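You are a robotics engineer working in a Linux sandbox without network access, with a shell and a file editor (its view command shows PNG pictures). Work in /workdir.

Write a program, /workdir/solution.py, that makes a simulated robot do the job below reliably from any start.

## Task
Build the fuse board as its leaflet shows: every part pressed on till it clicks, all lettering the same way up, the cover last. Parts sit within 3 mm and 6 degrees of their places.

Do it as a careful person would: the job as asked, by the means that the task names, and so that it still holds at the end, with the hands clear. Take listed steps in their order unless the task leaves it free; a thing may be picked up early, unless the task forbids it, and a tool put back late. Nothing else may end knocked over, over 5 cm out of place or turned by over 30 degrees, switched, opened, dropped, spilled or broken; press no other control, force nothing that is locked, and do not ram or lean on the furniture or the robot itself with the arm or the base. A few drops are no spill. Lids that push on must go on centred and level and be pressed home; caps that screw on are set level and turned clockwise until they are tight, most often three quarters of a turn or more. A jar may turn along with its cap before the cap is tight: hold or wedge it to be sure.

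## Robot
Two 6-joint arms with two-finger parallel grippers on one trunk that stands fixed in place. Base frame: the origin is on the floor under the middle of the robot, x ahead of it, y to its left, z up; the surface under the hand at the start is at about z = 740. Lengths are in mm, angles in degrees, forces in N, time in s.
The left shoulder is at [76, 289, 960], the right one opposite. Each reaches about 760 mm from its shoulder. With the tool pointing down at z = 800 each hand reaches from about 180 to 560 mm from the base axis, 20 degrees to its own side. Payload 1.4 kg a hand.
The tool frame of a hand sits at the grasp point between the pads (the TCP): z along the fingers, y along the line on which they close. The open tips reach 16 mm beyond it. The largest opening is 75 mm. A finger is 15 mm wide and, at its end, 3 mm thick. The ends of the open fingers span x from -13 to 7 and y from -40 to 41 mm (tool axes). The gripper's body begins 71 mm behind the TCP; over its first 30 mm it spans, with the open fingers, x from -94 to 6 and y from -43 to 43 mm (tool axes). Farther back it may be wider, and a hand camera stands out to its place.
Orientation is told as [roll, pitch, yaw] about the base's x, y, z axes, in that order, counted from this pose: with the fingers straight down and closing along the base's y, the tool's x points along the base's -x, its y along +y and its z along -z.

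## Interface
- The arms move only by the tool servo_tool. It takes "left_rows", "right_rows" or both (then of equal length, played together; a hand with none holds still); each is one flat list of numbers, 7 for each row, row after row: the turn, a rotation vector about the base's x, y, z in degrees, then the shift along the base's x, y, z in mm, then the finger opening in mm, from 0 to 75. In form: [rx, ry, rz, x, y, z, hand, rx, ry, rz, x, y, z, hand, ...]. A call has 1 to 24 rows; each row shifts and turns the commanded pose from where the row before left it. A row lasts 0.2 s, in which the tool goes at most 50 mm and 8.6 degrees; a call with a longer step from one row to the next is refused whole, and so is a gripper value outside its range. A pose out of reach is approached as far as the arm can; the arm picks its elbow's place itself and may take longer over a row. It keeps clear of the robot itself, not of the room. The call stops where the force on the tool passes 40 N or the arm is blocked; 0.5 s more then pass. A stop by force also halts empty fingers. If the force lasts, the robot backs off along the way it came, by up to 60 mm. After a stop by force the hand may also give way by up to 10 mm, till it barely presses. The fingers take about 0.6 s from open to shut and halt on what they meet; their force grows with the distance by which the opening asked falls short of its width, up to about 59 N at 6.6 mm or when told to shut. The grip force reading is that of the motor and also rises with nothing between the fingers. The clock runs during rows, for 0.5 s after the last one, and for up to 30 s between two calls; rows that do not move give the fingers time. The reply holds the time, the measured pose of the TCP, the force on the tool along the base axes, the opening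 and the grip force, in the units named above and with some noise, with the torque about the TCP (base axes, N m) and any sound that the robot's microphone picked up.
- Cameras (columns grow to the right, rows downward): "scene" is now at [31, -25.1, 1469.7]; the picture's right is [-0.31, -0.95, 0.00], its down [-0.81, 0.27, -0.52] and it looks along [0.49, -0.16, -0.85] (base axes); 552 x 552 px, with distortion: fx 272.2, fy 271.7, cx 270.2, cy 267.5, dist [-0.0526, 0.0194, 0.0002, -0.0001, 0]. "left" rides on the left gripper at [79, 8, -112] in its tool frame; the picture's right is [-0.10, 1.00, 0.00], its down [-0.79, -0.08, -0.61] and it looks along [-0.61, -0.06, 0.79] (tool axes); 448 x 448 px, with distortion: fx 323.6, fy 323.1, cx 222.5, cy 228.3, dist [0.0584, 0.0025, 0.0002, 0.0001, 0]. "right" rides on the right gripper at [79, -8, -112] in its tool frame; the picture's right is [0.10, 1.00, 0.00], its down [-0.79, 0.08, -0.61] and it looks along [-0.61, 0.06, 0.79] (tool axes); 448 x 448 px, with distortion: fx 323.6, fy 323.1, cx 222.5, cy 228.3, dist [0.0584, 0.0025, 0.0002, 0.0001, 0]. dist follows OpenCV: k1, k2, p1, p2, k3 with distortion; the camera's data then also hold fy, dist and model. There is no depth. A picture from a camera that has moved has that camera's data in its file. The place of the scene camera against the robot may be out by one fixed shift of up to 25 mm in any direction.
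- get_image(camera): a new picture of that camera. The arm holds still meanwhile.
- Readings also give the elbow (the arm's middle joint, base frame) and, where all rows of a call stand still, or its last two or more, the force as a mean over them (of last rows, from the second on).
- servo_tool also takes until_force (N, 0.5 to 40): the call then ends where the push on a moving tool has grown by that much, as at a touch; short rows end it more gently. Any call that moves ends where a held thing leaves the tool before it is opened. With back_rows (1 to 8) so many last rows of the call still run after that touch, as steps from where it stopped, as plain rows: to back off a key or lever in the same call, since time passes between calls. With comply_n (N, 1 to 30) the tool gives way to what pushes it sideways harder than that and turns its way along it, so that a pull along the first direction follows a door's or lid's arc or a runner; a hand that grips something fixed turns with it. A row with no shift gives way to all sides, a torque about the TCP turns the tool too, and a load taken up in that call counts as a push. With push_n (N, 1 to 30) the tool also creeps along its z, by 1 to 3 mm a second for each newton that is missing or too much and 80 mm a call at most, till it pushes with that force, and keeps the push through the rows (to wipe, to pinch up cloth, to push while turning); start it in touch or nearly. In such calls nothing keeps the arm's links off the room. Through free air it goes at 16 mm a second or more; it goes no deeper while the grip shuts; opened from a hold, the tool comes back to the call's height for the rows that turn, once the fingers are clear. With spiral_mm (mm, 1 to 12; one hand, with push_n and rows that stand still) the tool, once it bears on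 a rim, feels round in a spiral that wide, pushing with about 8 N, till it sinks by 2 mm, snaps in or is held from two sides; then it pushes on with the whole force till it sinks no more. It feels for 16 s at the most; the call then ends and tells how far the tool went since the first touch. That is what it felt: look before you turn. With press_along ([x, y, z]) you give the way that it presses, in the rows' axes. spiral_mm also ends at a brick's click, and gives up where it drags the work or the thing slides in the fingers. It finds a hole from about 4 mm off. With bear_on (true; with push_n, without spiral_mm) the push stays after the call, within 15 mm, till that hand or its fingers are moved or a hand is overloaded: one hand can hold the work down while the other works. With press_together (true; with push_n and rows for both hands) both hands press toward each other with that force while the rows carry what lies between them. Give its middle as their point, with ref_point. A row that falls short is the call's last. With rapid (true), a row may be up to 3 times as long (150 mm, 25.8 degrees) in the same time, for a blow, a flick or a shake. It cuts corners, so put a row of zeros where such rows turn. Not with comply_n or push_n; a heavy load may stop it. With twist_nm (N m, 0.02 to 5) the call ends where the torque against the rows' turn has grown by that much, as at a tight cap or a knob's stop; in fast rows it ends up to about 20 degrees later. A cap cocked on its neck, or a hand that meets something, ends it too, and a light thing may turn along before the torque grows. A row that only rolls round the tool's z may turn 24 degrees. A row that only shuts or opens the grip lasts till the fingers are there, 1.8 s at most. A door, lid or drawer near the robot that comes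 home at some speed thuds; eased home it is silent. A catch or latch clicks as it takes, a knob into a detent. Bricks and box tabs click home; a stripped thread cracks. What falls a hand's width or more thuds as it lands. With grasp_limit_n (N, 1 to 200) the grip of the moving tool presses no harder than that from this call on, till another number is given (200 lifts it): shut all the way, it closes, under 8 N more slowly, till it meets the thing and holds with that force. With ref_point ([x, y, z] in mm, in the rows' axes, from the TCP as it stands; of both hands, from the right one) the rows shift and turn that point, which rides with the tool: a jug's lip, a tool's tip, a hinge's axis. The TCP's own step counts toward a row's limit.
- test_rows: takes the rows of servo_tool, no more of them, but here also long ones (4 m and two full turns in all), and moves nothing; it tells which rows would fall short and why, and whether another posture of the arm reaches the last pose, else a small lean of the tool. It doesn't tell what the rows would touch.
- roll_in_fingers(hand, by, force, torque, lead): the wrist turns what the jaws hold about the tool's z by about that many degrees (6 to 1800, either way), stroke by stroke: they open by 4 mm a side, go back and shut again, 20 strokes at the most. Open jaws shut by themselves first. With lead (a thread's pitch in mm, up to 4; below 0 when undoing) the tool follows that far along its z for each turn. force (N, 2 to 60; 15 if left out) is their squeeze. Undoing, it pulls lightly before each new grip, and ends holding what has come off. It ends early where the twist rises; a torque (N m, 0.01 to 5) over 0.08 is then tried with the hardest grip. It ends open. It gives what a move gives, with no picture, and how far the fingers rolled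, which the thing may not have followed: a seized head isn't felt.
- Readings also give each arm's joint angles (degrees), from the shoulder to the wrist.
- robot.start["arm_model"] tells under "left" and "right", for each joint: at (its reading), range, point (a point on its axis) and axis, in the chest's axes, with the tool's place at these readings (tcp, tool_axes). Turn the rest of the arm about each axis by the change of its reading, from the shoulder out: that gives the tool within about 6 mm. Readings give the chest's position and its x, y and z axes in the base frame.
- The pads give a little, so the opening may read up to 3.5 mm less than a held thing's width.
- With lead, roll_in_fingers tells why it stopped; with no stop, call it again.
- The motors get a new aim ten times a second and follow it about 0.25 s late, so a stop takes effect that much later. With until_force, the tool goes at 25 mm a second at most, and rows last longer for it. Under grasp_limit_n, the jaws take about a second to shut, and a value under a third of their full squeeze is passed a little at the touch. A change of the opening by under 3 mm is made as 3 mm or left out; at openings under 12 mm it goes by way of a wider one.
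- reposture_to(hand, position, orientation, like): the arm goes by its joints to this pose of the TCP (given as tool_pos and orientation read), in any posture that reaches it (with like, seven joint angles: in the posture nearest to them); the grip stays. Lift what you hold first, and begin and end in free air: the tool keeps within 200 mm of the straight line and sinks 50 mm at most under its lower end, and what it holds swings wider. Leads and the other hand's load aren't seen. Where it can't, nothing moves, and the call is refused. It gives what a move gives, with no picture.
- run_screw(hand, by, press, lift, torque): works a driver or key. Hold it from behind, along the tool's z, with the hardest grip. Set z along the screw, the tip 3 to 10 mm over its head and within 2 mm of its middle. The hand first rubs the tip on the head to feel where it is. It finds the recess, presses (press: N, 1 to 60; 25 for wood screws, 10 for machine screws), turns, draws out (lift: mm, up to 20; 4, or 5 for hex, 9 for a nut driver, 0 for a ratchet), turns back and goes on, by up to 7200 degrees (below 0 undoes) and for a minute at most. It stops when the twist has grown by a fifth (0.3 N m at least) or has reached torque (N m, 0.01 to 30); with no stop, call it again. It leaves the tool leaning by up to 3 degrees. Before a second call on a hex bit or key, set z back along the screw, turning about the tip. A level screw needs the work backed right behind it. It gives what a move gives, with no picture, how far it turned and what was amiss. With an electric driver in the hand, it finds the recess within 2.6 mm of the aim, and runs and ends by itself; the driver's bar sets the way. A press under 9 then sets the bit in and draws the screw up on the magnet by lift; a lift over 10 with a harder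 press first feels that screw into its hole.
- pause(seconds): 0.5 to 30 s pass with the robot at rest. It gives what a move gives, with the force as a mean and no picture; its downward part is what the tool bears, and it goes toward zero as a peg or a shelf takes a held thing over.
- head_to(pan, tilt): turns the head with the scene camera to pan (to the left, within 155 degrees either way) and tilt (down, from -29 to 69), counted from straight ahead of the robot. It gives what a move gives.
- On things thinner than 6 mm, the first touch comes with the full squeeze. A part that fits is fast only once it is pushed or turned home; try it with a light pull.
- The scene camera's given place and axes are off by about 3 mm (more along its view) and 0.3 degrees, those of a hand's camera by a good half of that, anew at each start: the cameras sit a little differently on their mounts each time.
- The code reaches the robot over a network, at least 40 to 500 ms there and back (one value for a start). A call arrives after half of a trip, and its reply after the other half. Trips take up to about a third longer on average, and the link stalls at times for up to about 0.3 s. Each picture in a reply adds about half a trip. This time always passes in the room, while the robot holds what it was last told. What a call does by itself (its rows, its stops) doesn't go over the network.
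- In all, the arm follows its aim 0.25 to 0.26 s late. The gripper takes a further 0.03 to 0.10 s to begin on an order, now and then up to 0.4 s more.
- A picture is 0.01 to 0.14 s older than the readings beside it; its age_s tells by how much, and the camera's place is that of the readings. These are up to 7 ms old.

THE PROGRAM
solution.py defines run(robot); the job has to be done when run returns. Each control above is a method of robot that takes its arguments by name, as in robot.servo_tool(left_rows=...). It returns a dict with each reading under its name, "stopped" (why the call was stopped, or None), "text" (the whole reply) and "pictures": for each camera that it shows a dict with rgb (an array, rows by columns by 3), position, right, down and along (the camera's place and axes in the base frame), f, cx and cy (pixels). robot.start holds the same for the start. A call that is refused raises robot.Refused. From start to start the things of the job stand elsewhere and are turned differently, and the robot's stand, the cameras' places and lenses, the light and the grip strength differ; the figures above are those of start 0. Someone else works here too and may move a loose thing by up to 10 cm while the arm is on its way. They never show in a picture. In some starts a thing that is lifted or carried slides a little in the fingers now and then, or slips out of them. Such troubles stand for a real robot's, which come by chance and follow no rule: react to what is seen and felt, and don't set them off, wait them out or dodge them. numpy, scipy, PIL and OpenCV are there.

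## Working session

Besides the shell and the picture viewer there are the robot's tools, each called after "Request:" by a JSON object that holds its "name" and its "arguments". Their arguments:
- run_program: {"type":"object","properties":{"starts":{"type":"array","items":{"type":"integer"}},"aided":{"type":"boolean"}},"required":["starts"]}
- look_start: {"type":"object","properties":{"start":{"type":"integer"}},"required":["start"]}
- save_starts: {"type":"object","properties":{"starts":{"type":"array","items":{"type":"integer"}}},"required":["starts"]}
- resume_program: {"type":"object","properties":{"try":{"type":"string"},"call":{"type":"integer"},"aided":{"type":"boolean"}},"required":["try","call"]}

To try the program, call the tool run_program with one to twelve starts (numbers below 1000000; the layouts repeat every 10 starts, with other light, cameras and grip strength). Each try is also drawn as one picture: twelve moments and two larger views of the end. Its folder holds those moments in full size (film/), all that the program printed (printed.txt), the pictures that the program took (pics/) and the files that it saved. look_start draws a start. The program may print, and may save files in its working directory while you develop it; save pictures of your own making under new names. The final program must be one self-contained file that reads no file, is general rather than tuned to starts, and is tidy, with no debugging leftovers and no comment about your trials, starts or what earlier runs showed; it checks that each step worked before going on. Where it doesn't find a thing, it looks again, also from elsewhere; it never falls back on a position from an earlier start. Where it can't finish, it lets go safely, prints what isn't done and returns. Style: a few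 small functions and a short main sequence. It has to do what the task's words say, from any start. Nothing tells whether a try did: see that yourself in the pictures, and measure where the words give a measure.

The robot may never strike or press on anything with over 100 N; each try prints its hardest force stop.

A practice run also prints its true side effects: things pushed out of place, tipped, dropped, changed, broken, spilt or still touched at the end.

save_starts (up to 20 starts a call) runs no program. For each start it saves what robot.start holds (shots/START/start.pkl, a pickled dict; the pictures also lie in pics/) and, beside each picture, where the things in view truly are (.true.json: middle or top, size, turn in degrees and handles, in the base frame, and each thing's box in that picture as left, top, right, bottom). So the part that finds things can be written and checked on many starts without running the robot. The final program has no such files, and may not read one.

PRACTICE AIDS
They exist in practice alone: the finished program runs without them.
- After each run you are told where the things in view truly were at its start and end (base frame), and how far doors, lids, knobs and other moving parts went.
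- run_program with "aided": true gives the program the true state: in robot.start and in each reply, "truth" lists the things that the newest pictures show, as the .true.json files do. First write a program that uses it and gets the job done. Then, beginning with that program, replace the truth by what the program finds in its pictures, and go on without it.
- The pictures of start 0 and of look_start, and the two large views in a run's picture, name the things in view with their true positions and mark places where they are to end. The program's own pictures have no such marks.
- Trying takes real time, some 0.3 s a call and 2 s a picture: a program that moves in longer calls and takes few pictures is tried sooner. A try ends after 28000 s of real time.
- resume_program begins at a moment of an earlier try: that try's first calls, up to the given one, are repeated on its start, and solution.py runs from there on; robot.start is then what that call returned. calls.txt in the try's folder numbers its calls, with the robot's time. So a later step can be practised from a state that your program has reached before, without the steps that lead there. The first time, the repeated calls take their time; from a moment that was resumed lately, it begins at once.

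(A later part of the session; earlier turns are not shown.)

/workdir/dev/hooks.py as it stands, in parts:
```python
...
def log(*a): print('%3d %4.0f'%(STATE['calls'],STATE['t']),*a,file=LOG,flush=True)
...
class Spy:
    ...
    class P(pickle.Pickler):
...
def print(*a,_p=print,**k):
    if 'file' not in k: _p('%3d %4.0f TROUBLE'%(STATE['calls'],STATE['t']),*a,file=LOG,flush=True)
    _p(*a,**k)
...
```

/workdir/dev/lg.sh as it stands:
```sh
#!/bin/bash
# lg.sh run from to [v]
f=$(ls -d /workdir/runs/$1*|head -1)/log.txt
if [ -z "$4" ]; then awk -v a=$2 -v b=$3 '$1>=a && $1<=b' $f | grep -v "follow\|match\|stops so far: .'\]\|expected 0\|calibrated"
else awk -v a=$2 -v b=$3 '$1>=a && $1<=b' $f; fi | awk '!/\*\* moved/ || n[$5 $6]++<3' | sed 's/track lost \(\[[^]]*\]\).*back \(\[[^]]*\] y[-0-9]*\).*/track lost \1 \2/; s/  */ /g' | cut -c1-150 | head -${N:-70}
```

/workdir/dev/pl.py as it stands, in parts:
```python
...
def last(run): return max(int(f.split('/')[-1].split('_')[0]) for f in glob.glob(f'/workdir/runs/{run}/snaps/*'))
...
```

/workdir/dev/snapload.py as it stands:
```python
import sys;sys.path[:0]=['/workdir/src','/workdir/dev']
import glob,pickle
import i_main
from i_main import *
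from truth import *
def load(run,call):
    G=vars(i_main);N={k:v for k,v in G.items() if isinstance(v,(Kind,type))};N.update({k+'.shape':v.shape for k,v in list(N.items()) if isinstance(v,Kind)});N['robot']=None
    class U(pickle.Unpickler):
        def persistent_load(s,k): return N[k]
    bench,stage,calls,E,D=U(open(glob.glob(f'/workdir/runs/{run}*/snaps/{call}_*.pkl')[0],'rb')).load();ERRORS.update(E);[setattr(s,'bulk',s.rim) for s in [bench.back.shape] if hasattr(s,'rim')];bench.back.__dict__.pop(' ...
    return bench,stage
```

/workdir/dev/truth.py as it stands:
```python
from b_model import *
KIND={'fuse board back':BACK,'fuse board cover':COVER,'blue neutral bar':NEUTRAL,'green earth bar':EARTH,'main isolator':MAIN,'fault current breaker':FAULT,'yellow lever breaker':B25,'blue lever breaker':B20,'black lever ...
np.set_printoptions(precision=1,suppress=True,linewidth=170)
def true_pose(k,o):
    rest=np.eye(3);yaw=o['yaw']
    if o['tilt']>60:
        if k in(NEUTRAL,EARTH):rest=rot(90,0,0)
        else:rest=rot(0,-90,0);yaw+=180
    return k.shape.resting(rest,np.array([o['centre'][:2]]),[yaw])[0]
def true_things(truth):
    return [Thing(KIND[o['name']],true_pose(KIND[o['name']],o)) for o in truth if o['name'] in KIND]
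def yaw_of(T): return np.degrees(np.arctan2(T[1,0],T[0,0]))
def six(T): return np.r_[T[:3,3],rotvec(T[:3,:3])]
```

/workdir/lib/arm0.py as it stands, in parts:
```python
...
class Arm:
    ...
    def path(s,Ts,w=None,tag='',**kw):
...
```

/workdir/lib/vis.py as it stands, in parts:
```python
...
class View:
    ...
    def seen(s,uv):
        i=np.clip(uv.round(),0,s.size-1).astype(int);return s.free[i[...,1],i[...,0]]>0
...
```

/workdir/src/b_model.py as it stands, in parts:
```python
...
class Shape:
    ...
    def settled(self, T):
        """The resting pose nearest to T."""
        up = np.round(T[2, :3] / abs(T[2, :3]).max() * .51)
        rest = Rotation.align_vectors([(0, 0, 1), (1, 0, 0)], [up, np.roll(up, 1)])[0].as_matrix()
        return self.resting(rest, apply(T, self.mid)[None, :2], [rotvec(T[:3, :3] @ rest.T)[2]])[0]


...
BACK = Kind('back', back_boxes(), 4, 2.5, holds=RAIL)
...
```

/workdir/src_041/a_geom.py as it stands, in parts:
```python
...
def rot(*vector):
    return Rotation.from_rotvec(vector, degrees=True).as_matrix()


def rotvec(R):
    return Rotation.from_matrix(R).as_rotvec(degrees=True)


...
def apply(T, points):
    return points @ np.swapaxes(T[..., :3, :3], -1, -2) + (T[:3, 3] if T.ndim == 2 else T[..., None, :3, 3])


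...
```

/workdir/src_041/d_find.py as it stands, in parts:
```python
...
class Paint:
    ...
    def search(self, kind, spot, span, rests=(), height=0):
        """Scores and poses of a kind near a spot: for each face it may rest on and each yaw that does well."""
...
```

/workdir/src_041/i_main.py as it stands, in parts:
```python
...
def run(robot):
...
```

```bash
cd /workdir; N=200 dev/lg.sh 041_start66 44 260 | grep -v "identify\|let_go\|held w" | head -50
```

```text
 46 121 track lost [] [512.0, -153.0] y-94
 46 121 PICK back [ 510.4 -146.7] right y 0.0 lean 0 cost 5
 51 131 TROUBLE the back is not where it should be
 54 138 track lost [] [571.0, -153.0] y-94
 54 138 PICK blue neutral bar [ 313. -214.8] right DRAG [ 5.2 19.3] lean 0 cost 87
 70 176 track lost [] [571.0, -153.0] y-94
 70 176 PICK blue neutral bar [ 315.9 -203.9] right DRAG [ 5.2 19.3] lean 0 cost 87
 86 214 track lost [] [571.0, -153.0] y-94
 86 214 PICK blue neutral bar [ 321.9 -190.7] right DRAG [14.1 14.1] lean 0 cost 87
102 253 track lost [] [571.0, -153.0] y-94
102 253 PICK blue neutral bar [ 335.9 -177.3] right DRAG [17.3 10. ] lean 0 cost 87
118 290 track lost [] [571.0, -153.0] y-94
118 290 PICK blue neutral bar [ 353.4 -163.4] right DRAG [14.1 14.1] lean 0 cost 86
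134 328 track lost [] [571.0, -153.0] y-94
134 328 PICK blue neutral bar [ 369.4 -155. ] right DRAG [-17.3 -10. ] lean 0 cost 86
150 365 track lost [] [571.0, -153.0] y-94
150 365 PICK blue neutral bar [ 358.3 -159. ] right DRAG [14.1 14.1] lean 0 cost 87
166 404 track lost [] [571.0, -153.0] y-94
166 404 PICK blue neutral bar [ 374.9 -146.4] right DRAG [-17.3 -10. ] lean 0 cost 86
182 442 track lost [] [571.0, -153.0] y-94
182 442 PICK blue neutral bar [ 365.5 -150.9] right DRAG [-14.1 -14.1] lean 0 cost 86
198 479 track lost [] [571.0, -153.0] y-94
198 479 PICK blue neutral bar [ 356.7 -161.4] right DRAG [14.1 14.1] lean 0 cost 87
214 517 track lost [] [571.0, -153.0] y-94
214 517 PICK blue neutral bar [ 367.6 -150.7] right DRAG [-14.1 -14.1] lean 0 cost 86
230 554 track lost [] [571.0, -153.0] y-94
230 554 PICK blue neutral bar [ 360. -161.2] right DRAG [14.1 14.1] lean 0 cost 87
246 592 track lost [] [571.0, -153.0] y-94
246 592 PICK blue neutral bar [ 371.7 -150.3] right DRAG [-14.1 -14.1] lean 0 cost 87
260 628 TROUBLE Not fitted: blue neutral bar, green earth bar, main isolator, fault current breaker, yellow breaker, blue breaker, black breaker, blac
260 628 TROUBLE calls 260 t 628.4 cpu 124
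```

```bash
cd /workdir; for s in 60 61 62 63 64 65 67 68 69; do echo "== $s"; grep "TROUBLE\|stopped\|out of reach" runs/041_start$s/log.txt | grep -v "built\|cpu\|left the tool" | cut -c1-110; done; N=30 dev/lg.sh 041_start60 46 80
```

```text
== 60
 58  146 TROUBLE the grip on the back failed
 67  162 TROUBLE the back is not as expected
204  417 TROUBLE the green earth bar is not as expected
232  477 TROUBLE the green earth bar is not as expected
284  575 TROUBLE the green earth bar does not click
== 61
== 62
== 63
221  460 TROUBLE the main isolator is not as expected
444  910    !! servo_tool ['stopped in row 7 (right hand): the force on the tool passed its limit at 40 N (the
== 64
253  579    !! servo_tool ["right hand out of reach, approached as far as the arm can: row 1 (row 1: the arm c
== 65
211  448 TROUBLE the main isolator is not as expected
== 67
153  387    !! servo_tool ['stopped in row 6 (right hand): the arm was blocked (hand on something outside); th
178  435    !! servo_tool ['stopped in row 7 (right hand): the arm was blocked (hand on something outside); th
196  469    !! servo_tool ['stopped in row 7 (right hand): the arm was blocked (hand on something outside); th
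199  473 TROUBLE the blue neutral bar does not click
692 1546 TROUBLE the green breaker is not as expected
793 1760 TROUBLE the cover does not click
== 68
== 69
305  719    !! servo_tool ["right hand out of reach, approached as far as the arm can: row 1 (row 1: the arm c
605 1374 TROUBLE the green breaker does not click
 46 124 identify blue neutral bar 0.54 [ 352.7 -251. 750.3] off [ 5.3 -0.1] yaw 179 up 0.00 ['blue neutra [355.0, -254.0] y179 t90 z740.0'] pic 46
 49 131 track lost [] [454.0, -106.0] y174
 49 131 PICK back [ 454.9 -106.7] right y 0.0 lean 0 cost 6
 52 137 identify back 0.54 [ 455.1 -105.4 751.7] off [0. 0.] yaw 173 up 1.00 ['fuse board [454.0, -106.0] y174 t0 z740.0'] pic 52
 58 146 TROUBLE the grip on the back failed
 58 146 let_go [ 461.9 -116.2 765. ] [2.4, 1.7, 7.6]
 64 156 track lost [] [373.0, -107.0] y174
 64 156 PICK back [ 408.2 -106.7] right y 0.0 lean 0 cost 10
 67 162 identify back 0.47 [ 373.2 -104. 750.8] off [-0.1 0.1] yaw 173 up 1.00 ['fuse board [373.0, -107.0] y174 t0 z740.0'] pic 67
 67 162 TROUBLE the back is not as expected
 70 169 track lost [] [373.0, -107.0] y174
 70 169 PICK back [ 373.5 -104.1] right y 0.0 lean 0 cost 14
 73 176 identify back 0.55 [ 373. -103.9 750.6] off [-0.1 0. ] yaw 173 up 1.00 ['fuse board [373.0, -107.0] y174 t0 z740.0'] pic 73
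 79 184 held w 34.6 [ 0. 0.4 -0.5 -0.1 -0.1 -0. ]
 79 184 PUT [ 444.9 -119. 740. ] yaw 112
```

```bash
cd /workdir; python3 - <<'E'
import glob,re
import numpy as np
for f in sorted(glob.glob('runs/03[4-9]*/log.txt')+glob.glob('runs/04*/log.txt')):
    L=open(f).read().split('\n');out=[];pick='';npick=0;held=False
    for l in L:
        if ' PICK ' in l: pick=l.split('PICK ')[1][:12];npick+=1
        m=re.search(r'^ *(\d+) +(\d+) +\*\* moved (.*?) \[(.*?)\] -> \[(.*?)\]',l)
        if m:
            a,b=(np.array(m.group(k).split(),float) for k in (4,5));d=np.linalg.norm(a[:2]-b[:2])
            if d>25 and abs(a[2]-b[2])<1.5 and abs((a[3]-b[3]+180)%360-180)<2 and a[2]<780: out.append('t%s pick%d(%s) %s d%.0f'%(m.group(2),npick,pick,m.group(3)[:16],d))
    if out: print(f[5:16],out[:3])
E
```

```text
036_start29 ['t181 pick2(blue neutral) fuse board back d30']
039_start38 ['t1000 pick16(main isolato) fuse board back d26']
039_start42 ['t50 pick0() fuse board cover d61']
041_start67 ['t35 pick0() fuse board cover d27', 't40 pick0() fuse board cover d27']
041_start68 ['t165 pick1(blue neutral) fuse board cover d42']
```

```bash
cd /workdir; N=12 dev/lg.sh 041_start63 195 224|cut -c1-170; N=60 dev/lg.sh 041_start60 180 290 | grep -v "let_go\|held w" | cut -c1-140
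```

```text
196 404 track lost [] [461.0, -172.0] y103
196 404 PICK main isolator [ 515.2 -533.4] right y 105.0 lean 15 cost 18
199 414 identify main isolator 0.62 [ 504.4 -526.1 756.3] off [-0. 0.] yaw 43 up -0.00 ['main isolat [502.0, -526.0] y-12 t90 z740.0'] pic 199
205 424 held w 44.5 [ 2.2 0.5 -2. 0.2 0.1 0.5]
205 424 PUT [ 299.7 -247.4 757.8] yaw -88
211 436 let_go [ 297.6 -191.4 769.9] [-1.5, -2.3, 11.8]
217 447 track lost [] [461.0, -172.0] y103
217 447 PICK main isolator [ 302.3 -209.1] right y 45.0 lean 45 cost 11
221 460 identify fault current breaker 0.30 [ 269.4 -185.7 764.4] off [-32.9 23.4] yaw -64 up -0.03 ['main isolat [263.0, -175.0] y90 t90 z740.0'] pic
221 460 TROUBLE the main isolator is not as expected
180 368 track lost [] [446.0, -116.0] y113
180 368 PICK green earth bar [ 541.7 -271.4] right x 45.0 lean 45 cost 18
183 377 identify green earth bar 0.59 [ 546.3 -270.9 745.6] off [ 0.3 -0.3] yaw -140 up 0.03 ['green earth [545.0, -270.0] y-140 t90 z740.0'
189 386 PUT [ 333.4 -235.4 740. ] yaw 26
201 411 track lost [] [446.0, -116.0] y113
201 411 PICK green earth bar [ 330.1 -230.8] right x 7.5 lean 8 cost 3
204 417 identify green earth bar 0.44 [ 329.4 -223.8 746.4] off [-0.7 7. ] yaw -151 up 0.11 ['green earth [331.0, -226.0] y29 t90 z740.0'] p
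204 417 TROUBLE the green earth bar is not as expected
207 424 track lost [] [446.0, -116.0] y113
207 424 PICK green earth bar [ 329.6 -223.9] left x 45.0 lean 45 cost 19
211 436 identify green earth bar 0.57 [ 331.6 -232.9 751.3] off [ 0.2 -0.4] yaw -151 up 0.01 ['green earth [331.0, -226.0] y29 t90 z740.0'] 
217 445 PUT [316. 168.1 740. ] yaw 8
229 470 track lost [] [446.0, -116.0] y113
229 470 PICK green earth bar [311.8 168.6] left x 7.5 lean 8 cost 4
232 477 identify green earth bar 0.36 [315.7 165.5 752.1] off [-0. 0.3] yaw -172 up 1.00 ['green earth [316.0, 170.0] y-172 t0 z740.0'] pic 
232 477 TROUBLE the green earth bar is not as expected
236 485 track lost [] [446.0, -116.0] y113
239 491 identify green earth bar 0.66 [312.5 167.8 755.6] off [11.7 4.1] yaw 7 up 1.00 ['green earth [316.0, 170.0] y-172 t0 z740.0'] pic 23
242 498 track lost [] [446.0, -116.0] y113
242 498 PICK green earth bar [314.7 169.9] left x 15.0 lean 15 cost 5
245 504 identify green earth bar 0.63 [314.9 168.3 752.8] off [0. 0.] yaw 7 up 1.00 ['green earth [316.0, 170.0] y-172 t0 z740.0'] pic 245
251 513 INSERT green earth bar q [ 64.6 60.1 66.8 47.5 108.3 -94.4]
255 528 off [ 1.4 1.3 22.2] [446.0, -116.0] y113 t green(46.7,56.2,24 y-180 t14)
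258 530 off [-1.2 1.7 10. ] [446.0, -116.0] y113 t green(44.5,56.1,12 y-180 t14)
261 537 off [ 3.6 -8.8 5.5] [445.0, -113.0] y112 t 0) green(47.9,51.8,9 y-178 t4)
265 542 off [-4.4 10.2 7.8] [445.0, -113.0] y112 t green(42.0,63.9,10 y-179 t17)
266 548 ** moved fuse board back [ 446. -116. 752. 113. 0.] -> [ 445. -109. 752. 111. 0.]
268 549 off [ 4.6 -8.1 5.2] [445.0, -109.0] y111 t 0) green(50.2,52.5,9 y-178 t2)
272 554 off [-3.7 8.3 9.1] [445.0, -109.0] y111 t green(42.4,63.0,10 y-180 t17)
275 561 off [ 4.9 -9.2 4.9] [446.0, -106.0] y110 t 0) green(49.8,52.1,9 y-177 t1)
279 566 off [-4.4 7.6 10. ] [446.0, -106.0] y110 t green(41.9,62.4,10 y-179 t18)
280 571 ** moved fuse board back [ 445. -109. 752. 111. 0.] -> [ 446. -103. 752. 109. 0.]
282 572 off [ 2.3 -9.6 5.2] [446.0, -103.0] y109 t 0) green(47.0,50.5,9 y-178 t1)
284 575 TROUBLE the green earth bar does not click
284 575 PUT [314.7 169.9 740. ] yaw 7
```

```bash
cd /workdir; cat dev/ins.py | head -30; python3 dev/ins.py 041 | cut -c1-200 | head -40
```

```text
"""ins.py run-prefix...: per insert: number of slides and the misses"""
import sys,glob,re
from collections import defaultdict
stat=defaultdict(list)
for pre in sys.argv[1:]:
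    if pre=='-v': continue
    for f in sorted(glob.glob(f'/workdir/runs/{pre}*/log.txt')):
        cur=None
        for l in open(f):
            if 'INSERT' in l: cur=[l.split()[0],re.search(r'INSERT (.*) q',l).group(1),l.split(' q ')[1].strip(),[]]
            elif cur and '   off' in l: cur[3].append(re.search(r'off (\[[^]]*\])',l).group(1))
            elif cur and ('  ->' in l[:14] or 'TROUBLE' in l):
                n=len(cur[3])//2 if '->' in l else 0;ok='True' in l
                stat[cur[1]].append(str(n)+('' if ok else '!'))
                if '-v' in sys.argv and (n>1 or not ok): print(f.split('/')[-2],cur[0],cur[1],cur[2],ok,' '.join(re.sub(' +',' ',o) for o in cur[3][1:]))
                cur=None
for k,v in stat.items(): print(k,' '.join(v))
blue neutral bar 1 1 1 1 1 1 0! 1 1 1
green earth bar 0! 1 1 2 1 1 1 1 1 1
main isolator 1 1 1 2 1 1 1 1 1
fault current breaker 1 1 1 1 1 1 1 1 1
yellow breaker 1 1 1 1 1 1 1 1 1
blue breaker 1 0! 1 1 1 1 1 1 1 2
black breaker 1 1 1 1 0! 1 1 1 1 1 1 1 1 1 1 1 1 1 1
green breaker 1 1 1 1 1 1 1 1 1 1 1 1 1 1 1 1 0! 1 3
cover 1 1 1 1 1 1 0! 1 1 1
```

```bash
cd /workdir; python3 dev/ins.py 041 -v | grep 041_ | cut -c1-260; N=24 dev/lg.sh 041_start67 130 200 | cut -c1-150
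```

```text
041_start60 251 green earth bar [ 64.6  60.1  66.8  47.5 108.3 -94.4] False [-1.2 1.7 10. ] [ 3.6 -8.8 5.5] [-4.4 10.2 7.8] [ 4.6 -8.1 5.2] [-3.7 8.3 9.1] [ 4.9 -9.2 4.9] [-4.4 7.6 10. ] [ 2.3 -9.6 5.2]
041_start61 381 blue breaker [  7.7  38.5  92.3  49.3  90.3 103.1] False 
041_start62 194 green earth bar [13.  66.4 49.4 52.9 91.2 -0.8] True [ 0.1 -0.9 10.8] [ 0.5 -2.3 5.1] [-5.3 1.9 10.5] [-0.3 0.2 1.3]
041_start62 572 black breaker [10.3 52.7 67.7 62.6 91.8 88.3] False 
041_start63 265 main isolator [ 3.2 37.7 92.4 44.9 90.5 78.7] True [ 0.7 -4. 23.4] [-0.1 6.6 5.5] [-1.5 -4.2 23.2] [-0.8 0.1 0.5]
041_start67 136 blue neutral bar [22.5 58.8 65.  47.9 89.3 11. ] False [-0.5 1.6 14.4] [-0.2 1.3 2.6] [-5.1 -0.9 10.1] [ 4.4 -7.9 7.7] [-0.9 1.3 8.7] [-0.2 0.1 2.3] [-5.3 -0. 10.2] [-0.2 -0.3 2.9]
041_start67 765 cover [ 26.5  24.6 112.6  39.7  88.8 -73.4] False [-0.5 0.1 31.2] [0.1 2.7 2.3] [-2.2 -1.6 24.2] [-2.3 5.4 14.3] [-0.2 -1.4 27.3] [-1.8 7.1 14.9] [ 0.1 -1.3 27.6] [-0.3 3.2 14.6]
041_start69 401 blue breaker [  9.2  35.4  97.2  45.6  90.9 102.2] True [ 4.6 1.1 22.9] [5. 1.1 0. ] [ 2.7 -2.9 19.2] [0.2 0.5 0.4]
041_start69 563 green breaker [ 0.9 33.9 99.7 43.9 90.3 93.3] False [ 3.8 0.3 25.5] [ 0.2 14. 4.6] [ 1.3 -1.1 23.3] [-0.7 14.7 5. ] [ 3.4 -0.3 24. ] [ 4.6 0.1 -1. ] [ 4.3 -2.9 19.4] [ 4.1 0.1 -1.1]
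041_start69 677 green breaker [-1.9 34.  99.4 44.2 90.  90.2] True [ 7.4 0.1 22. ] [-0.1 -0.5 17.6] [ 4.2 -0.4 21.5] [ 0.1 -0.1 15.8] [ 5.7 -1. 20. ] [-0.2 1. -1.1]
130 341 identify blue neutral bar 0.56 [342. 133.2 758.8] off [ 0. -0.1] yaw -3 up 1.00 ['blue neutra [338.0, 127.0] y-2 t0 z740.0'] pic 130
136 352 held w 55.1 [-3.6 0.6 -6.6 0.3 -1.7 -0.3]
136 352 INSERT blue neutral bar q [22.5 58.8 65. 47.9 89.3 11. ]
138 358 off [ 3. 4.4 30.1] [449.0, -170.0] y-75 t t0 blue (-41.0,59.6,30 y0 t14)
141 362 off [-0.5 1.6 14.4] [449.0, -170.0] y-75 t t0 blue (-44.4,58.5,14 y0 t12)
142 368 ** moved fuse board back [ 449. -170. 752. -75. 0.] -> [ 445. -173. 752. -75. 0.]
144 369 off [-0.2 1.3 2.6] [445.0, -173.0] y-75 t 5 t0 blue (-45.8,60.9,5 y0 t4)
153 387 !! servo_tool ['stopped in row 6 (right hand): the arm was blocked (hand on something outside); the commanded pose is now the measured one'] s
158 393 off [-5.1 -0.9 10.1] [445.0, -173.0] y-75 t t0 blue (-49.3,55.6,11 y1 t13)
161 401 off [ 4.4 -7.9 7.7] [445.0, -173.0] y-75 t 5 t0 blue (-41.8,52.6,9 y0 t2)
165 407 off [-0.9 1.3 8.7] [445.0, -173.0] y-75 t t0 blue (-45.6,57.8,9 y0 t14)
166 414 ** moved fuse board back [ 445. -173. 752. -75. 0.] -> [ 441. -175. 752. -74. 0.]
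168 415 off [-0.2 0.1 2.3] [441.0, -175.0] y-74 t t0 blue (-45.0,60.8,5 y-1 t2)
178 435 !! servo_tool ['stopped in row 7 (right hand): the arm was blocked (hand on something outside); the commanded pose is now the measured one'] s
183 441 off [-5.3 -0. 10.2] [441.0, -175.0] y-74 t t0 blue (-49.3,56.8,10 y0 t15)
186 449 off [-0.2 -0.3 2.9] [439.0, -177.0] y-74 t t0 blue (-45.0,60.8,5 y-1 t1)
196 469 !! servo_tool ['stopped in row 7 (right hand): the arm was blocked (hand on something outside); the commanded pose is now the measured one'] s
199 473 TROUBLE the blue neutral bar does not click
199 473 PUT [339.1 127.1 740. ] yaw 0
```

```bash
cd /workdir; N=70 dev/lg.sh 041_start69 556 606 v | grep -v "match\|calib" | cut -c1-150; N=14 dev/lg.sh 041_start67 765 793 | cut -c1-150
```

```text
556 1279 follow 26 1 r - err [-0.1 4.5 1.2] [ 0.05 0.7 -1.34 0.46 -0.97 -0.05] F [-5.5, -7.0, -1.5]
557 1279 expected 0.60
557 1279 identify green breaker 0.60 [369.3 68. 777.8] off [ 0. -0.] yaw -55 up 1.00 ['green lever [369.0, 66.0] y-55 t0 z740.0'] pic 557
558 1282 follow 5 1 r - err [-1.4 0.5 0.4] [ 0.1 0.15 -0.34 0.46 -0.2 -0.05] F [0.0, 0.9, 2.2]
560 1286 follow 7 0 r - err [-0.8 0.6 -0.8] [ 0.13 -0. 0.19 -0.22 0.02 0.16] F [0.6, 1.4, 3.5]
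562 1290 follow 3 1 r green err [ 2. -0.4 3.5] [-0.13 -0.67 0.39 -0.39 0.22 -0.03] F [1.6, 1.8, -4.1]
563 1290 held w 44.4 [-0.9 -0.3 -0.7 0.4 0.1 0.4]
563 1290 INSERT green breaker q [ 0.9 33.9 99.7 43.9 90.3 93.3]
564 1296 follow 19 1 r green err [-1.6 -0.3 -3.4] [-0.04 0.01 0.78 -0.56 0.01 0.15] F [0.8, 0.0, 0.8]
565 1296 off [ 4.6 -3.4 90.3] [463.0, -187.0] y-93 t t0) green(68.3,-3.4,96 y1 t2)
566 1298 follow 1 1 r green err [-1.6 0.2 0.9] [ 0.02 -0.23 0.13 0.24 -0.03 -0.13] F [-8.5, 0.9, -3.2]
567 1300 follow 7 1 r green err [0.5 0.6 1.8] [ 0.04 0.12 -0.62 0.74 -0.12 0.1 ] F [0.1, 0.0, 1.3]
568 1300 off [ 3.8 0.3 25.5] [463.0, -187.0] y-93 t t0) green(68.1,-0.4,32 y0 t2)
570 1308 follow 24 0 r green err [17.1 -1.1 13.3] [-0.66 -1.51 -0.73 -1.79 -1.06 0.37] F [-3.6, -2.4, 7.9]
571 1308 off [ 0.2 14. 4.6] [463.0, -187.0] y-93 t t0) green(63.4,12.3,10 y0 t2)
573 1312 follow 4 0 r green err [-0.1 -0.8 -1.5] [-0.12 0.36 -0.22 0.16 -0.02 -0.02] F [0.0, -0.5, -5.8]
574 1314 follow 2 1 r green err [0.9 0.9 0.9] [ 0.21 0.07 -0.38 0.31 0.17 0.25] F [-6.8, 1.5, -1.9]
575 1314 off [ 1.3 -1.1 23.3] [463.0, -187.0] y-93 t t0) green(66.1,-0.5,30 y1 t1)
577 1322 follow 24 0 r green err [18.2 -0.1 12.8] [-0.56 -1.53 -0.58 -2.26 -1.09 0.44] F [-1.5, -1.4, 7.4]
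578 1322 off [-0.7 14.7 5. ] [463.0, -187.0] y-93 t t0) green(63.4,12.3,10 y-1 t2)
580 1326 follow 4 0 r green err [-0.7 0.8 -1.1] [ 0.11 0.15 0.02 0.03 -0.02 0.01] F [-0.3, 0.2, -5.6]
581 1328 follow 2 1 r green err [ 1.2 -0.3 1.4] [-0.08 -0.26 0.09 -0.28 -0.07 -0.13] F [-7.5, 0.9, -1.4]
582 1328 off [ 3.4 -0.3 24. ] [463.0, -187.0] y-93 t t0) green(68.1,-0.4,30 y0 t2)
584 1336 follow 24 0 r green err [ 7.4 -1.1 7.6] [-0.57 -1.14 0.02 -0.91 -0.83 0.17] F [-4.0, -2.5, 5.3]
585 1336 off [ 4.6 0.1 -1. ] [463.0, -187.0] y-93 t 0 t0) green(66.1,0.5,5 y-1 t3)
587 1340 follow 4 0 r green err [-1.3 0.4 -1.9] [ 0.08 0.45 -0.26 0.42 0.04 0.02] F [0.3, -0.9, -4.6]
588 1342 follow 1 1 r green err [ 0.7 -1.2 -2. ] [-0.12 0.36 -0.11 -0.14 0.12 0.21] F [9.3, 0.8, -1.9]
589 1342 off [ 4.3 -2.9 19.4] [463.0, -187.0] y-93 t t0) green(68.2,-2.4,25 y0 t1)
591 1349 follow 24 0 r green err [ 6.7 -1.8 6.5] [-0.43 -0.74 -0.41 -0.31 -0.33 0.41] F [0.5, -0.8, 5.6]
592 1349 off [ 4.1 0.1 -1.1] [464.0, -187.0] y-93 t y0 t0) green(66.1,0.5,5 y0 t2)
593 1352 follow 1 0 r green err [16.8 1.9 19.6] [-0.22 -2.09 -1.59 -0.06 -0.99 0.02] F [-1.0, -0.5, 11.2]
594 1353 follow 1 0 r green err [22.2 4.3 26. ] [-0.19 -2.83 -2.04 -0.1 -1.67 -0.07] F [4.2, -1.9, 16.2]
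595 1355 follow 1 0 r green err [25.9 6.3 31.8] [-0.19 -3.57 -2.39 0.18 -2.28 0.04] F [1.8, -1.3, 14.7]
596 1356 follow 1 0 r green err [33. 8.2 37.6] [-0.22 -4.27 -2.83 -0.2 -2.93 0.07] F [0.2, -0.4, 20.1]
597 1358 follow 1 0 r green err [35.5 10.4 42.5] [-0.19 -5.06 -2.94 0.09 -3.57 0.12] F [3.0, 0.2, 22.0]
598 1360 follow 1 0 r green err [42.5 12.8 47.9] [-0.16 -5.74 -3.4 -0.32 -4.23 -0.28] F [-1.6, -1.7, 25.1]
599 1362 follow 1 0 r green err [47.1 13.8 53.3] [-0.34 -6.45 -3.86 0.03 -4.94 -0.26] F [1.4, -0.7, 26.1]
600 1364 follow 1 0 r green err [52.7 16.8 55.1] [-0.22 -6.88 -3.9 -0.72 -5.62 -0.26] F [1.5, -1.3, 28.7]
601 1366 follow 1 0 r green err [57.3 19. 60.1] [-0.19 -7.53 -4.46 -0.22 -6.24 -0.01] F [2.2, -0.2, 28.6]
602 1368 follow 1 0 r green err [63.7 21. 64.9] [-0.23 -8.26 -4.87 -0.3 -6.93 0.13] F [2.0, -0.1, 32.2]
603 1370 follow 1 0 r green err [69.7 22.9 69.6] [-0.28 -9.01 -5.24 -0.42 -7.6 -0.43] F [1.4, -0.1, 35.0]
605 1374 follow 4 0 r green err [-0.3 -0.6 -1.9] [-0.09 0.37 -0.13 0.06 -0.03 0.02] F [-0.3, -0.6, -5.1]
605 1374 TROUBLE the green breaker does not click
605 1374 PUT [364.7 66.7 740. ] yaw -54
606 1380 follow 22 1 r green err [-3.7 0.2 -1.8] [ 0.28 -0.21 0.83 -0.32 -0.19 0.36] F [0.1, 0.9, 2.0]
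765 1699 held w 5.5 [ 0.7 -0.1 0.7 -0.5 -0.2 -0.1]
765 1699 INSERT cover q [ 26.5 24.6 112.6 39.7 88.8 -73.4]
768 1711 off [ 3.5 -3.4 73.5] [439.0, -175.0] y-77 t 1 t0) fuse (3.7,-6.0,77 y0 t5)
771 1715 off [-0.5 0.1 31.2] [439.0, -175.0] y-77 t 1 t0) fuse (0.3,-3.1,35 y1 t5)
773 1720 off [0.1 2.7 2.3] [439.0, -174.0] y-77 t -1 t0) fuse (0.2,1.0,13 y0 t1)
777 1727 off [-2.2 -1.6 24.2] [439.0, -174.0] y-77 t 1 t0) fuse (0.3,-3.1,33 y0 t3)
779 1732 off [-2.3 5.4 14.3] [439.0, -174.0] y-77 t 1 t0) fuse (-0.8,5.3,27 y0 t0)
783 1738 off [-0.2 -1.4 27.3] [439.0, -174.0] y-77 t 1 t0) fuse (1.3,-3.4,34 y0 t3)
785 1744 off [-1.8 7.1 14.9] [439.0, -174.0] y-77 t 1 t0) fuse (-0.6,6.3,26 y0 t1)
789 1750 off [ 0.1 -1.3 27.6] [439.0, -174.0] y-77 t 1 t0) fuse (2.5,-2.6,35 y0 t3)
791 1755 off [-0.3 3.2 14.6] [440.0, -174.0] y-77 t 1 t0) fuse (0.4,1.9,27 y-1 t0)
793 1760 TROUBLE the cover does not click
793 1760 PUT [ 350.3 -468.5 740. ] yaw 80
```

```bash
cd /workdir; cat > dev/rel.py <<'E'
"""rel.py run from to: estimated pose of the held part on the board, beside the truth"""
import sys;sys.path[:0]=['/workdir/src','/workdir/dev']
from snapload import *
R=pickle.load(open(glob.glob(f'/workdir/runs/{sys.argv[1]}*/rec.pkl')[0],'rb'));last={}
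for r in R:
    if r['others'] and r['others'][0][0].startswith(('board','back')) and int(sys.argv[2])<=r['pic'][0]<=int(sys.argv[3]):
        if r['pic'] not in last or r['score']>last[r['pic']]['score']+.05: last[r['pic']]=r
for p,r in last.items():
    B=r['others'][0][1];rel=inv(B)@r['T'];k=[k for k in KIND.values() if k.name==r['shape']][0]
    TB=[o for o in r['truth'] if o['name']=='fuse board back'][0];mid=apply(rel,k.shape.mid)
    c=[((np.array(o['centre'])-TB['centre'])@rot(0,0,TB['yaw'])+(0,0,11.8),o['tilt']) for o in r['truth'] if KIND.get(o['name']) is k]
    c=min(c,key=lambda c:norm(c[0]-mid)) if c else (mid*0,0)
    print(p[0],r['shape'][:6],'%.2f'%r['score'],six(rel),'mid err',mid-c[0],'t%d'%c[1],'board tilt',rotvec(B[:3,:3]@BACK.shape.settled(B)[:3,:3].T)@B[:3,:3])
E
python3 dev/rel.py 041_start69 330 720 | cut -c1-150
```

```text
352 yellow 0.36 [-3.2 -1.2 98.3  1.1 -0.2  0.7] mid err [-0.5  0.2  0.5] t1 board tilt [-0.4  0.  -0. ]
355 yellow 0.44 [-3.4 -2.6 29.4 -0.2  2.7 -0.3] mid err [ 0.2 -0.4  0.6] t3 board tilt [-0.5 -0.1 -0. ]
358 yellow 0.42 [-9.8  0.5  6.9  0.4  0.6 -0.1] mid err [-0.3 -0.3  0.1] t0 board tilt [-0.9 -0.3 -0. ]
405 blue b 0.37 [12.  -5.  94.  -0.1  2.3  0.6] mid err [ 1.3  0.5 -0.8] t2 board tilt [-0.2 -0.7 -0. ]
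408 blue b 0.45 [13.6  1.1 28.2  0.5  2.7 -0.6] mid err [ 0.4 -0.  -0.7] t1 board tilt [-0.3 -0.5 -0. ]
411 blue b 0.49 [14.   1.1  5.3  0.5 -2.7  0.6] mid err [ 0.2  0.2 -0.5] t2 board tilt [-0.7 -0.6 -0. ]
415 blue b 0.50 [11.7 -2.9 24.5 -0.3  3.2 -0. ] mid err [-0.4 -0.5 -1.4] t2 board tilt [-0.2 -0.1 -0. ]
418 blue b 0.54 [ 9.2  0.5  5.7  0.3 -0.1  0.1] mid err [ 0.1  0.8 -1.1] t1 board tilt [-0.9 -0.5 -0. ]
463 black  0.37 [33.9 -3.3 97.9 -0.   2.2  0.5] mid err [ 1.1  1.  -0.9] t2 board tilt [-0.2 -0.5 -0. ]
466 black  0.42 [33.2  0.9 28.   0.6  3.4 -0.4] mid err [ 0.4  0.7 -1.8] t1 board tilt [-0.3 -0.6 -0. ]
469 black  0.59 [27.5  0.6  5.9  0.7 -0.5  0.4] mid err [ 0.1  0.7 -0.9] t1 board tilt [-0.7 -0.7 -0. ]
514 black  0.34 [54.8 -6.  87.8 -0.2 -0.5  0.1] mid err [ 1.1  0.3 -1. ] t1 board tilt [-0.3 -0.7 -0. ]
517 black  0.44 [49.2  1.  28.1  0.5  1.3  0.3] mid err [-0.1  1.1 -1.7] t1 board tilt [-0.4 -0.3 -0. ]
520 black  0.55 [46.2  0.4  6.2  0.4  0.2 -0.4] mid err [ 0.2  0.7 -0.6] t2 board tilt [-0.9 -0.6 -0. ]
565 green  0.43 [67.6 -3.4 95.6  0.2  1.5  0.5] mid err [ 0.4 -0.1 -1.2] t2 board tilt [-0.3 -0.4 -0. ]
568 green  0.47 [66.8  0.3 30.8  0.5  3.2 -0.4] mid err [ 0.8  0.4 -1.1] t2 board tilt [-0.5 -0.3 -0. ]
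571 green  0.48 [63.2 14.   9.9  2.7  1.8 -0.9] mid err [ 0.9 -0.2 -2. ] t2 board tilt [-1.  -0.8 -0. ]
575 green  0.49 [64.3 -1.1 28.6 -0.3  2.3  0.3] mid err [-0.3 -0.3 -1.3] t1 board tilt [-0.6 -0.7 -0. ]
578 green  0.47 [62.3 14.7 10.3  3.2  1.7 -0.8] mid err [ 0.   0.2 -1.6] t2 board tilt [-1.  -0.8 -0. ]
582 green  0.49 [66.4 -0.3 29.3 -0.2  2.   0.1] mid err [-0.4  0.2 -1.5] t2 board tilt [-0.7 -0.8 -0. ]
585 green  0.56 [67.6  0.1  4.3 -0.3 -1.3 -0.7] mid err [ 0.7 -0.2 -1.5] t3 board tilt [-1.  -0.8 -0. ]
589 green  0.49 [67.3 -2.9 24.7 -0.8  2.1 -0.5] mid err [ 0.5  0.1 -1.1] t1 board tilt [-0.3 -0.4 -0. ]
592 green  0.60 [67.1  0.1  4.2 -0.1 -0.7 -0.6] mid err [ 0.6 -0.3 -1.6] t2 board tilt [-0.9 -0.7 -0. ]
629 green  0.45 [68.  -2.  97.6  0.4  2.   0.4] mid err [ 0.1  0.2 -1.2] t2 board tilt [-0.4 -0.3 -0. ]
632 green  0.49 [69.5  1.4 29.4  0.6  1.9 -0.9] mid err [ 0.8 -0.6 -1.4] t1 board tilt [-0.5 -0.6 -0. ]
635 green  0.58 [63.1  0.7  4.9  0.6  1.4  0.1] mid err [ 1.   0.1 -1.9] t0 board tilt [-1.  -0.6 -0. ]
679 green  0.43 [85.5 -5.  96.6  0.1  3.5 -0.9] mid err [ 0.4  0.3 -1.3] t2 board tilt [-0.5 -0.4 -0. ]
682 green  0.44 [88.4  0.1 27.3 -0.3  1.7 -1. ] mid err [-0.6 -0.4 -0.5] t2 board tilt [-0.5 -0.3 -0. ]
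685 green  0.46 [80.9 -0.5 22.9  0.7  1.4  0. ] mid err [-0.2 -0.3 -0.9] t2 board tilt [-0.7 -0.7 -0. ]
689 green  0.46 [85.2 -0.4 26.8  0.3  1.   0.6] mid err [-0.2 -0.1 -2. ] t2 board tilt [-0.5 -0.6 -0. ]
692 green  0.49 [81.1 -0.1 21.1  1.3  1.2 -0.4] mid err [ 0.8  1.2 -1.7] t2 board tilt [-0.8 -0.8 -0. ]
696 green  0.48 [86.7 -1.  25.3 -0.3  0.5  0.6] mid err [ 0.9  1.2 -2.5] t2 board tilt [-0.8 -0.7 -0. ]
699 green  0.55 [80.8  1.   4.2  1.   1.2 -0.1] mid err [ 1.5  0.6 -2.6] t1 board tilt [-1.1 -0.8 -0. ]
```

```bash
cd /workdir; cat > dev/shoves.py <<'E'
"""shoves.py run...: jumps of things with unchanged yaw and height, and the pick they fell in"""
import sys,glob,re,pickle
import numpy as np
n=0
for f in sorted(sum((glob.glob(f'/workdir/runs/{p}*/rec.pkl') for p in sys.argv[1:]),[])):
    R=pickle.load(open(f,'rb'));L=open(f[:-7]+'log.txt').read().split('\n');n+=1
    picks=[(int(l.split()[0]),l.split('PICK ')[1][:9],'DRAG' in l) for l in L if ' PICK ' in l];seen={};out=[]
    for r in R:
        for o in r['truth']:
            key=(o['name'],round(o['yaw']),round(o['tilt']),round(o['centre'][2]))
            if key in seen:
                c,p=seen[key];d=np.subtract(o['centre'],p)[:2];P=[(k,q) for k,q in enumerate(picks) if q[0]<r['pic'][0]]
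                twin=[t for t in r['truth'] if t['name']==o['name'] and t is not o and np.allclose(t['centre'],p,atol=3)]
                if 15<np.linalg.norm(d)<110 and o['centre'][2]<780 and not twin and not any(q[2] and q[0]>c-12 for k,q in P) and 'screw' not in o['name'] and r['pic'][0]-c<45 and o['name'][:7] not in('black l','green l'):
                    out.append('%s %s calls %d-%d pick#%d %s'%(o['name'][:15],d,c,r['pic'][0],len(P),P[-1][1][1] if P else ''))
            seen[key]=(r['pic'][0],o['centre'])
    if out: print(f.split('/')[-2],out[:3])
print(n,'runs')
E
python3 dev/shoves.py 034 035 036 037 038 040 041 | cut -c1-200
```

```text
036_start28 ['blue neutral ba [-40. 100.] calls 79-95 pick#4 blue neut']
036_start29 ['fuse board back [-29.   7.] calls 67-81 pick#3 blue neut']
041_start60 ['fuse board back [-81.   0.] calls 52-54 pick#1 back [ 45']
041_start66 ['fuse board back [59.  0.] calls 49-51 pick#1 back [ 51']
041_start67 ['fuse board cove [-18. -50.] calls 12-16 pick#0 ']
041_start68 ['fuse board cove [-36. -22.] calls 58-71 pick#2 blue neut']
41 runs
```

```bash
cd /workdir; python3 - <<'E'
import glob,re
import numpy as np
for f in sorted(glob.glob('runs/03[678]*/log.txt')+glob.glob('runs/04*/log.txt')):
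    L=open(f).read().split('\n');P=[];out=[];tr=None;n=0
    for l in L:
        m=re.search(r'^ *(\d+) +(\d+) PICK (.*?) \[(.*?)\]',l)
        if m:
            n+=1;cur=(m.group(3),np.array(m.group(4).split(),float),n,m.group(2))
            if tr and tr[0][0]==cur[0] and np.linalg.norm(cur[1]-tr[0][1])>14: out.append('#%d t%s %s %s %s'%(tr[0][2],tr[0][3],cur[0][:10],(cur[1]-tr[0][1]).round(),tr[1]))
            tr=None
        if 'TROUBLE' in l and any(k in l for k in('expected','should be','grip on')): tr=(cur,l.split()[-1])
        if 'DROPPED' in l: break
    if out: print(f[5:16],out[:3])
E
```

```text
036_start25 ['#24 t1215 green brea [  4. -24.] failed']
036_start27 ['#20 t979 blue break [24. -7.] failed', '#21 t1006 blue break [16. -6.] expected', '#25 t1172 black brea [ 45. -19.] failed']
036_start28 ['#2 t159 blue neutr [ 44. -88.] be', '#16 t854 yellow bre [24. 24.] failed', '#31 t1731 cover [  8. -16.] failed']
038_start33 ['#15 t879 black brea [-113.   -3.] expected']
038_start34 ['#6 t364 green eart [-55. -22.] be']
038_start39 ['#8 t499 main isola [18. 86.] expected']
041_start60 ['#1 t131 back [-47.   0.] failed', '#2 t156 back [-35.   3.] expected']
041_start63 ['#8 t447 main isola [-36.  33.] expected']
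041_start65 ['#8 t439 main isola [-43. -36.] expected']
041_start67 ['#23 t1536 green brea [15. -8.] expected']
```

```bash
cd /workdir; N=16 dev/lg.sh 036_start29 60 95 | cut -c1-140; echo; N=8 dev/lg.sh 041_start68 56 74 | cut -c1-140; echo;  N=8 dev/lg.sh 041_start67 10 17 | cut -c1-140
```

```text
 61 152 identify blue neutral bar 0.74 [344.7 -24. 741.7] off [6.1 9.9] yaw 103 up 0.05 ['blue neutra [341.0, -33.0] y104 t90 z740.0'] pic 6
 67 160 held w 55.1 [-3.5 -0.1 6.8 0.1 -3.7 -0.4]
 67 160 PUT [350.6 -38. 746. ] yaw -145
 71 172 let_go [342.7 -28.7 760.9] [0.0, -0.7, 6.1]
 75 181 ** moved fuse board back [ 470. -194. 752. 89. 0.] -> [ 441. -187. 752. 89. 0.]
 78 183 track lost [] [441.0, -187.0] y89
 78 183 PICK blue neutral bar [347.5 -40.9] right x 52.5 lean 38
 81 194 identify blue neutral bar 0.49 [345.1 -30.4 743.6] off [-2.5 10.5] yaw -144 up 0.06 ['blue neutra [349.0, -42.0] y-145 t90 z740.0'] 
 87 203 held w 55.3 [-1.9 -0.8 4.7 -0. 3.3 -0. ]
 87 203 PUT [345.2 16.4 740. ] yaw 150
 90 212 let_go [343.5 8.8 774.7] [-4.2, -2.2, 7.1]

 60 155 let_go [ 264.6 -259.1 768.9] [2.1, 0.8, 10.7]
 64 165 ** moved fuse board cover [ 329. -420. 771. -101. 0.] -> [ 293. -442. 771. -101. 0.]
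 67 167 track lost [] [409.0, -131.0] y-85
 67 167 PICK blue neutral bar [ 261.6 -270.4] right x -7.5 lean 8 cost 5
 71 177 identify blue neutral bar 0.63 [ 267.9 -267.4 751.8] off [-0. 0.] yaw 5 up 1.00 ['blue neutra [268.0, -271.0] y4 t0 z740.0'] pic 71

 10 22 mount right [ 1.5 0. -1. ]
 10 22 identify back 0.67 [ 495.7 -137.2 749.5] off [ 1.7 11.1] yaw -1 up 1.00 ['fuse board [494.0, -150.0] y1 t0 z740.0'] pic 10
 12 28 identify cover 0.72 [ 364.6 -417.2 773.4] off [-1.6 4. ] yaw 79 up 1.00 ['fuse board [370.0, -415.0] y82 t0 z740.0'] pic 12
 13 35 ** moved fuse board cover [ 370. -415. 771. 82. 0.] -> [ 361. -440. 771. 82. 0.]
 14 40 ** moved fuse board cover [ 361. -440. 771. 82. 0.] -> [ 352. -465. 771. 82. 0.]
 16 42 identify fault current breaker 0.73 [ 571. -320.9 757. ] off [ 9.2 -2.5] yaw 13 up -0.01 ['fault curre [569.0, -316.0] y20 t90 z740.0
```

```bash
cd /workdir; for s in 61 62 65 68; do for c in $(grep "TROUBLE.*left the tool" runs/041_start$s/log.txt | awk '{print $1}'); do echo "-- $s $c"; N=200 dev/lg.sh 041_start$s $((c-3)) $((c+22)) | grep "PUT\|INSERT\|identify\|rummage\|!!\|track lost \['" | head -4 | cut -c1-175; done; done
```

```text
-- 61 383
381 788 INSERT blue breaker q [ 7.7 38.5 92.3 49.3 90.3 103.1]
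382 790 !! servo_tool ['stopped in row 7 (right hand): the held thing left the tool; the commanded pose is now the measured one'] stopped in row 7 (ri
393 811 identify blue breaker 0.76 [348.1 57.1 749.1] off [22. -9.9] yaw -134 up -0.02 ['blue lever [352.0, 61.0] y-137 t90 z740.0'] pic 393
400 830 identify blue breaker 0.56 [352.4 60.5 750.2] off [-0. -0.] yaw -173 up -0.01 ['blue lever [352.0, 61.0] y-137 t90 z740.0'] pic 400
-- 62 428
426 952 PUT [ 333.2 -211.9 740. ] yaw -81
427 955 !! servo_tool ['stopped in row 6 (left hand): the held thing left the tool; the commanded pose is now the measured one'] stopped in row 6 (lef
437 975 identify blue breaker 0.65 [606.9 121.2 748.9] off [10. -3.6] yaw -173 up -0.01 ['blue lever [608.0, 128.0] y148 t90 z740.0'] pic 437
443 994 identify blue breaker 0.50 [606.6 124. 749.9] off [-0.4 0.3] yaw 151 up -0.02 ['blue lever [608.0, 128.0] y148 t90 z740.0'] pic 443
-- 62 528
526 1174 PUT [335.8 -2.2 740. ] yaw -46
527 1176 !! servo_tool ['stopped in row 1 (left hand): the held thing left the tool; the commanded pose is now the measured one'] stopped in row 1 (le
538 1198 identify black breaker 0.80 [416.5 1.2 778.7] off [-19.9 2.1] yaw -107 up 1.00 ['black lever [419.0, 5.0] y-106 t0 z740.0'] pic 538
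545 1222 identify black breaker 0.72 [416.9 9.3 780.4] off [-0. -0.] yaw -106 up 1.00 ['black lever [419.0, 5.0] y-106 t0 z740.0'] pic 545
-- 62 574
572 1277 INSERT black breaker q [10.3 52.7 67.7 62.6 91.8 88.3]
573 1281 !! servo_tool ['heard: thud', 'stopped in row 10 (right hand): the held thing left the tool; the commanded pose is now the measured one'] sto
583 1301 identify black breaker 0.73 [383.2 8.7 751. ] off [21.7 -3. ] yaw 39 up -0.02 ['black lever [387.0, 12.0] y53 t90 z740.0'] pic 583
589 1323 identify black breaker 0.26 [527.8 -44. 775.1] off [ -0.8 -54. ] yaw -81 up 1.00 [] pic 589
-- 65 391
389 805 PUT [330.5 77.9 740. ] yaw -39
390 806 !! servo_tool ['stopped in row 1 (left hand): the held thing left the tool; the commanded pose is now the measured one'] stopped in row 1 (lef
401 827 identify blue breaker 0.65 [485. 54. 752.1] off [ 20.5 -23.2] yaw 23 up -0.02 ['blue lever [485.0, 56.0] y67 t90 z740.0'] pic 401
408 847 identify blue breaker 0.58 [484.6 52.8 748.7] off [-0.2 0.1] yaw -48 up 0.01 ['blue lever [485.0, 56.0] y67 t90 z740.0'] pic 408
-- 65 649
647 1318 PUT [342.1 5.4 740. ] yaw 33
648 1322 !! servo_tool ['stopped in row 10 (left hand): the held thing left the tool; the commanded pose is now the measured one'] stopped in row 10 (
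659 1345 identify green breaker 0.65 [503.6 138.3 750.7] off [-13.6 -5.9] yaw 100 up -0.01 ['green lever [503.0, 139.0] y76 t90 z740.0'] pic 659
667 1368 identify green breaker 0.49 [501.9 143.1 749.8] off [-0. -0.1] yaw -145 up 0.00 ['green lever [503.0, 139.0] y76 t90 z740.0'] pic 667
-- 68 202
199 423 PUT [ 456.8 -466.2 740. ] yaw -153
201 432 !! servo_tool ['stopped in row 8 (right hand): the held thing left the tool; the commanded pose is now the measured one'] stopped in row 8 (ri
211 448 identify main isolator 0.74 [ 427.7 -446.7 777.6] off [ 2.2 -15.1] yaw -168 up 1.00 ['main isolat [427.0, -444.0] y-169 t0 z740.0'] pic 211
218 463 identify board 0.44 [ 401.5 -114.9 755.5] off [-1.2 17.6] yaw -85 up 1.00 ['fuse board [403.0, -135.0] y-86 t0 z740.0'] pic 218
```

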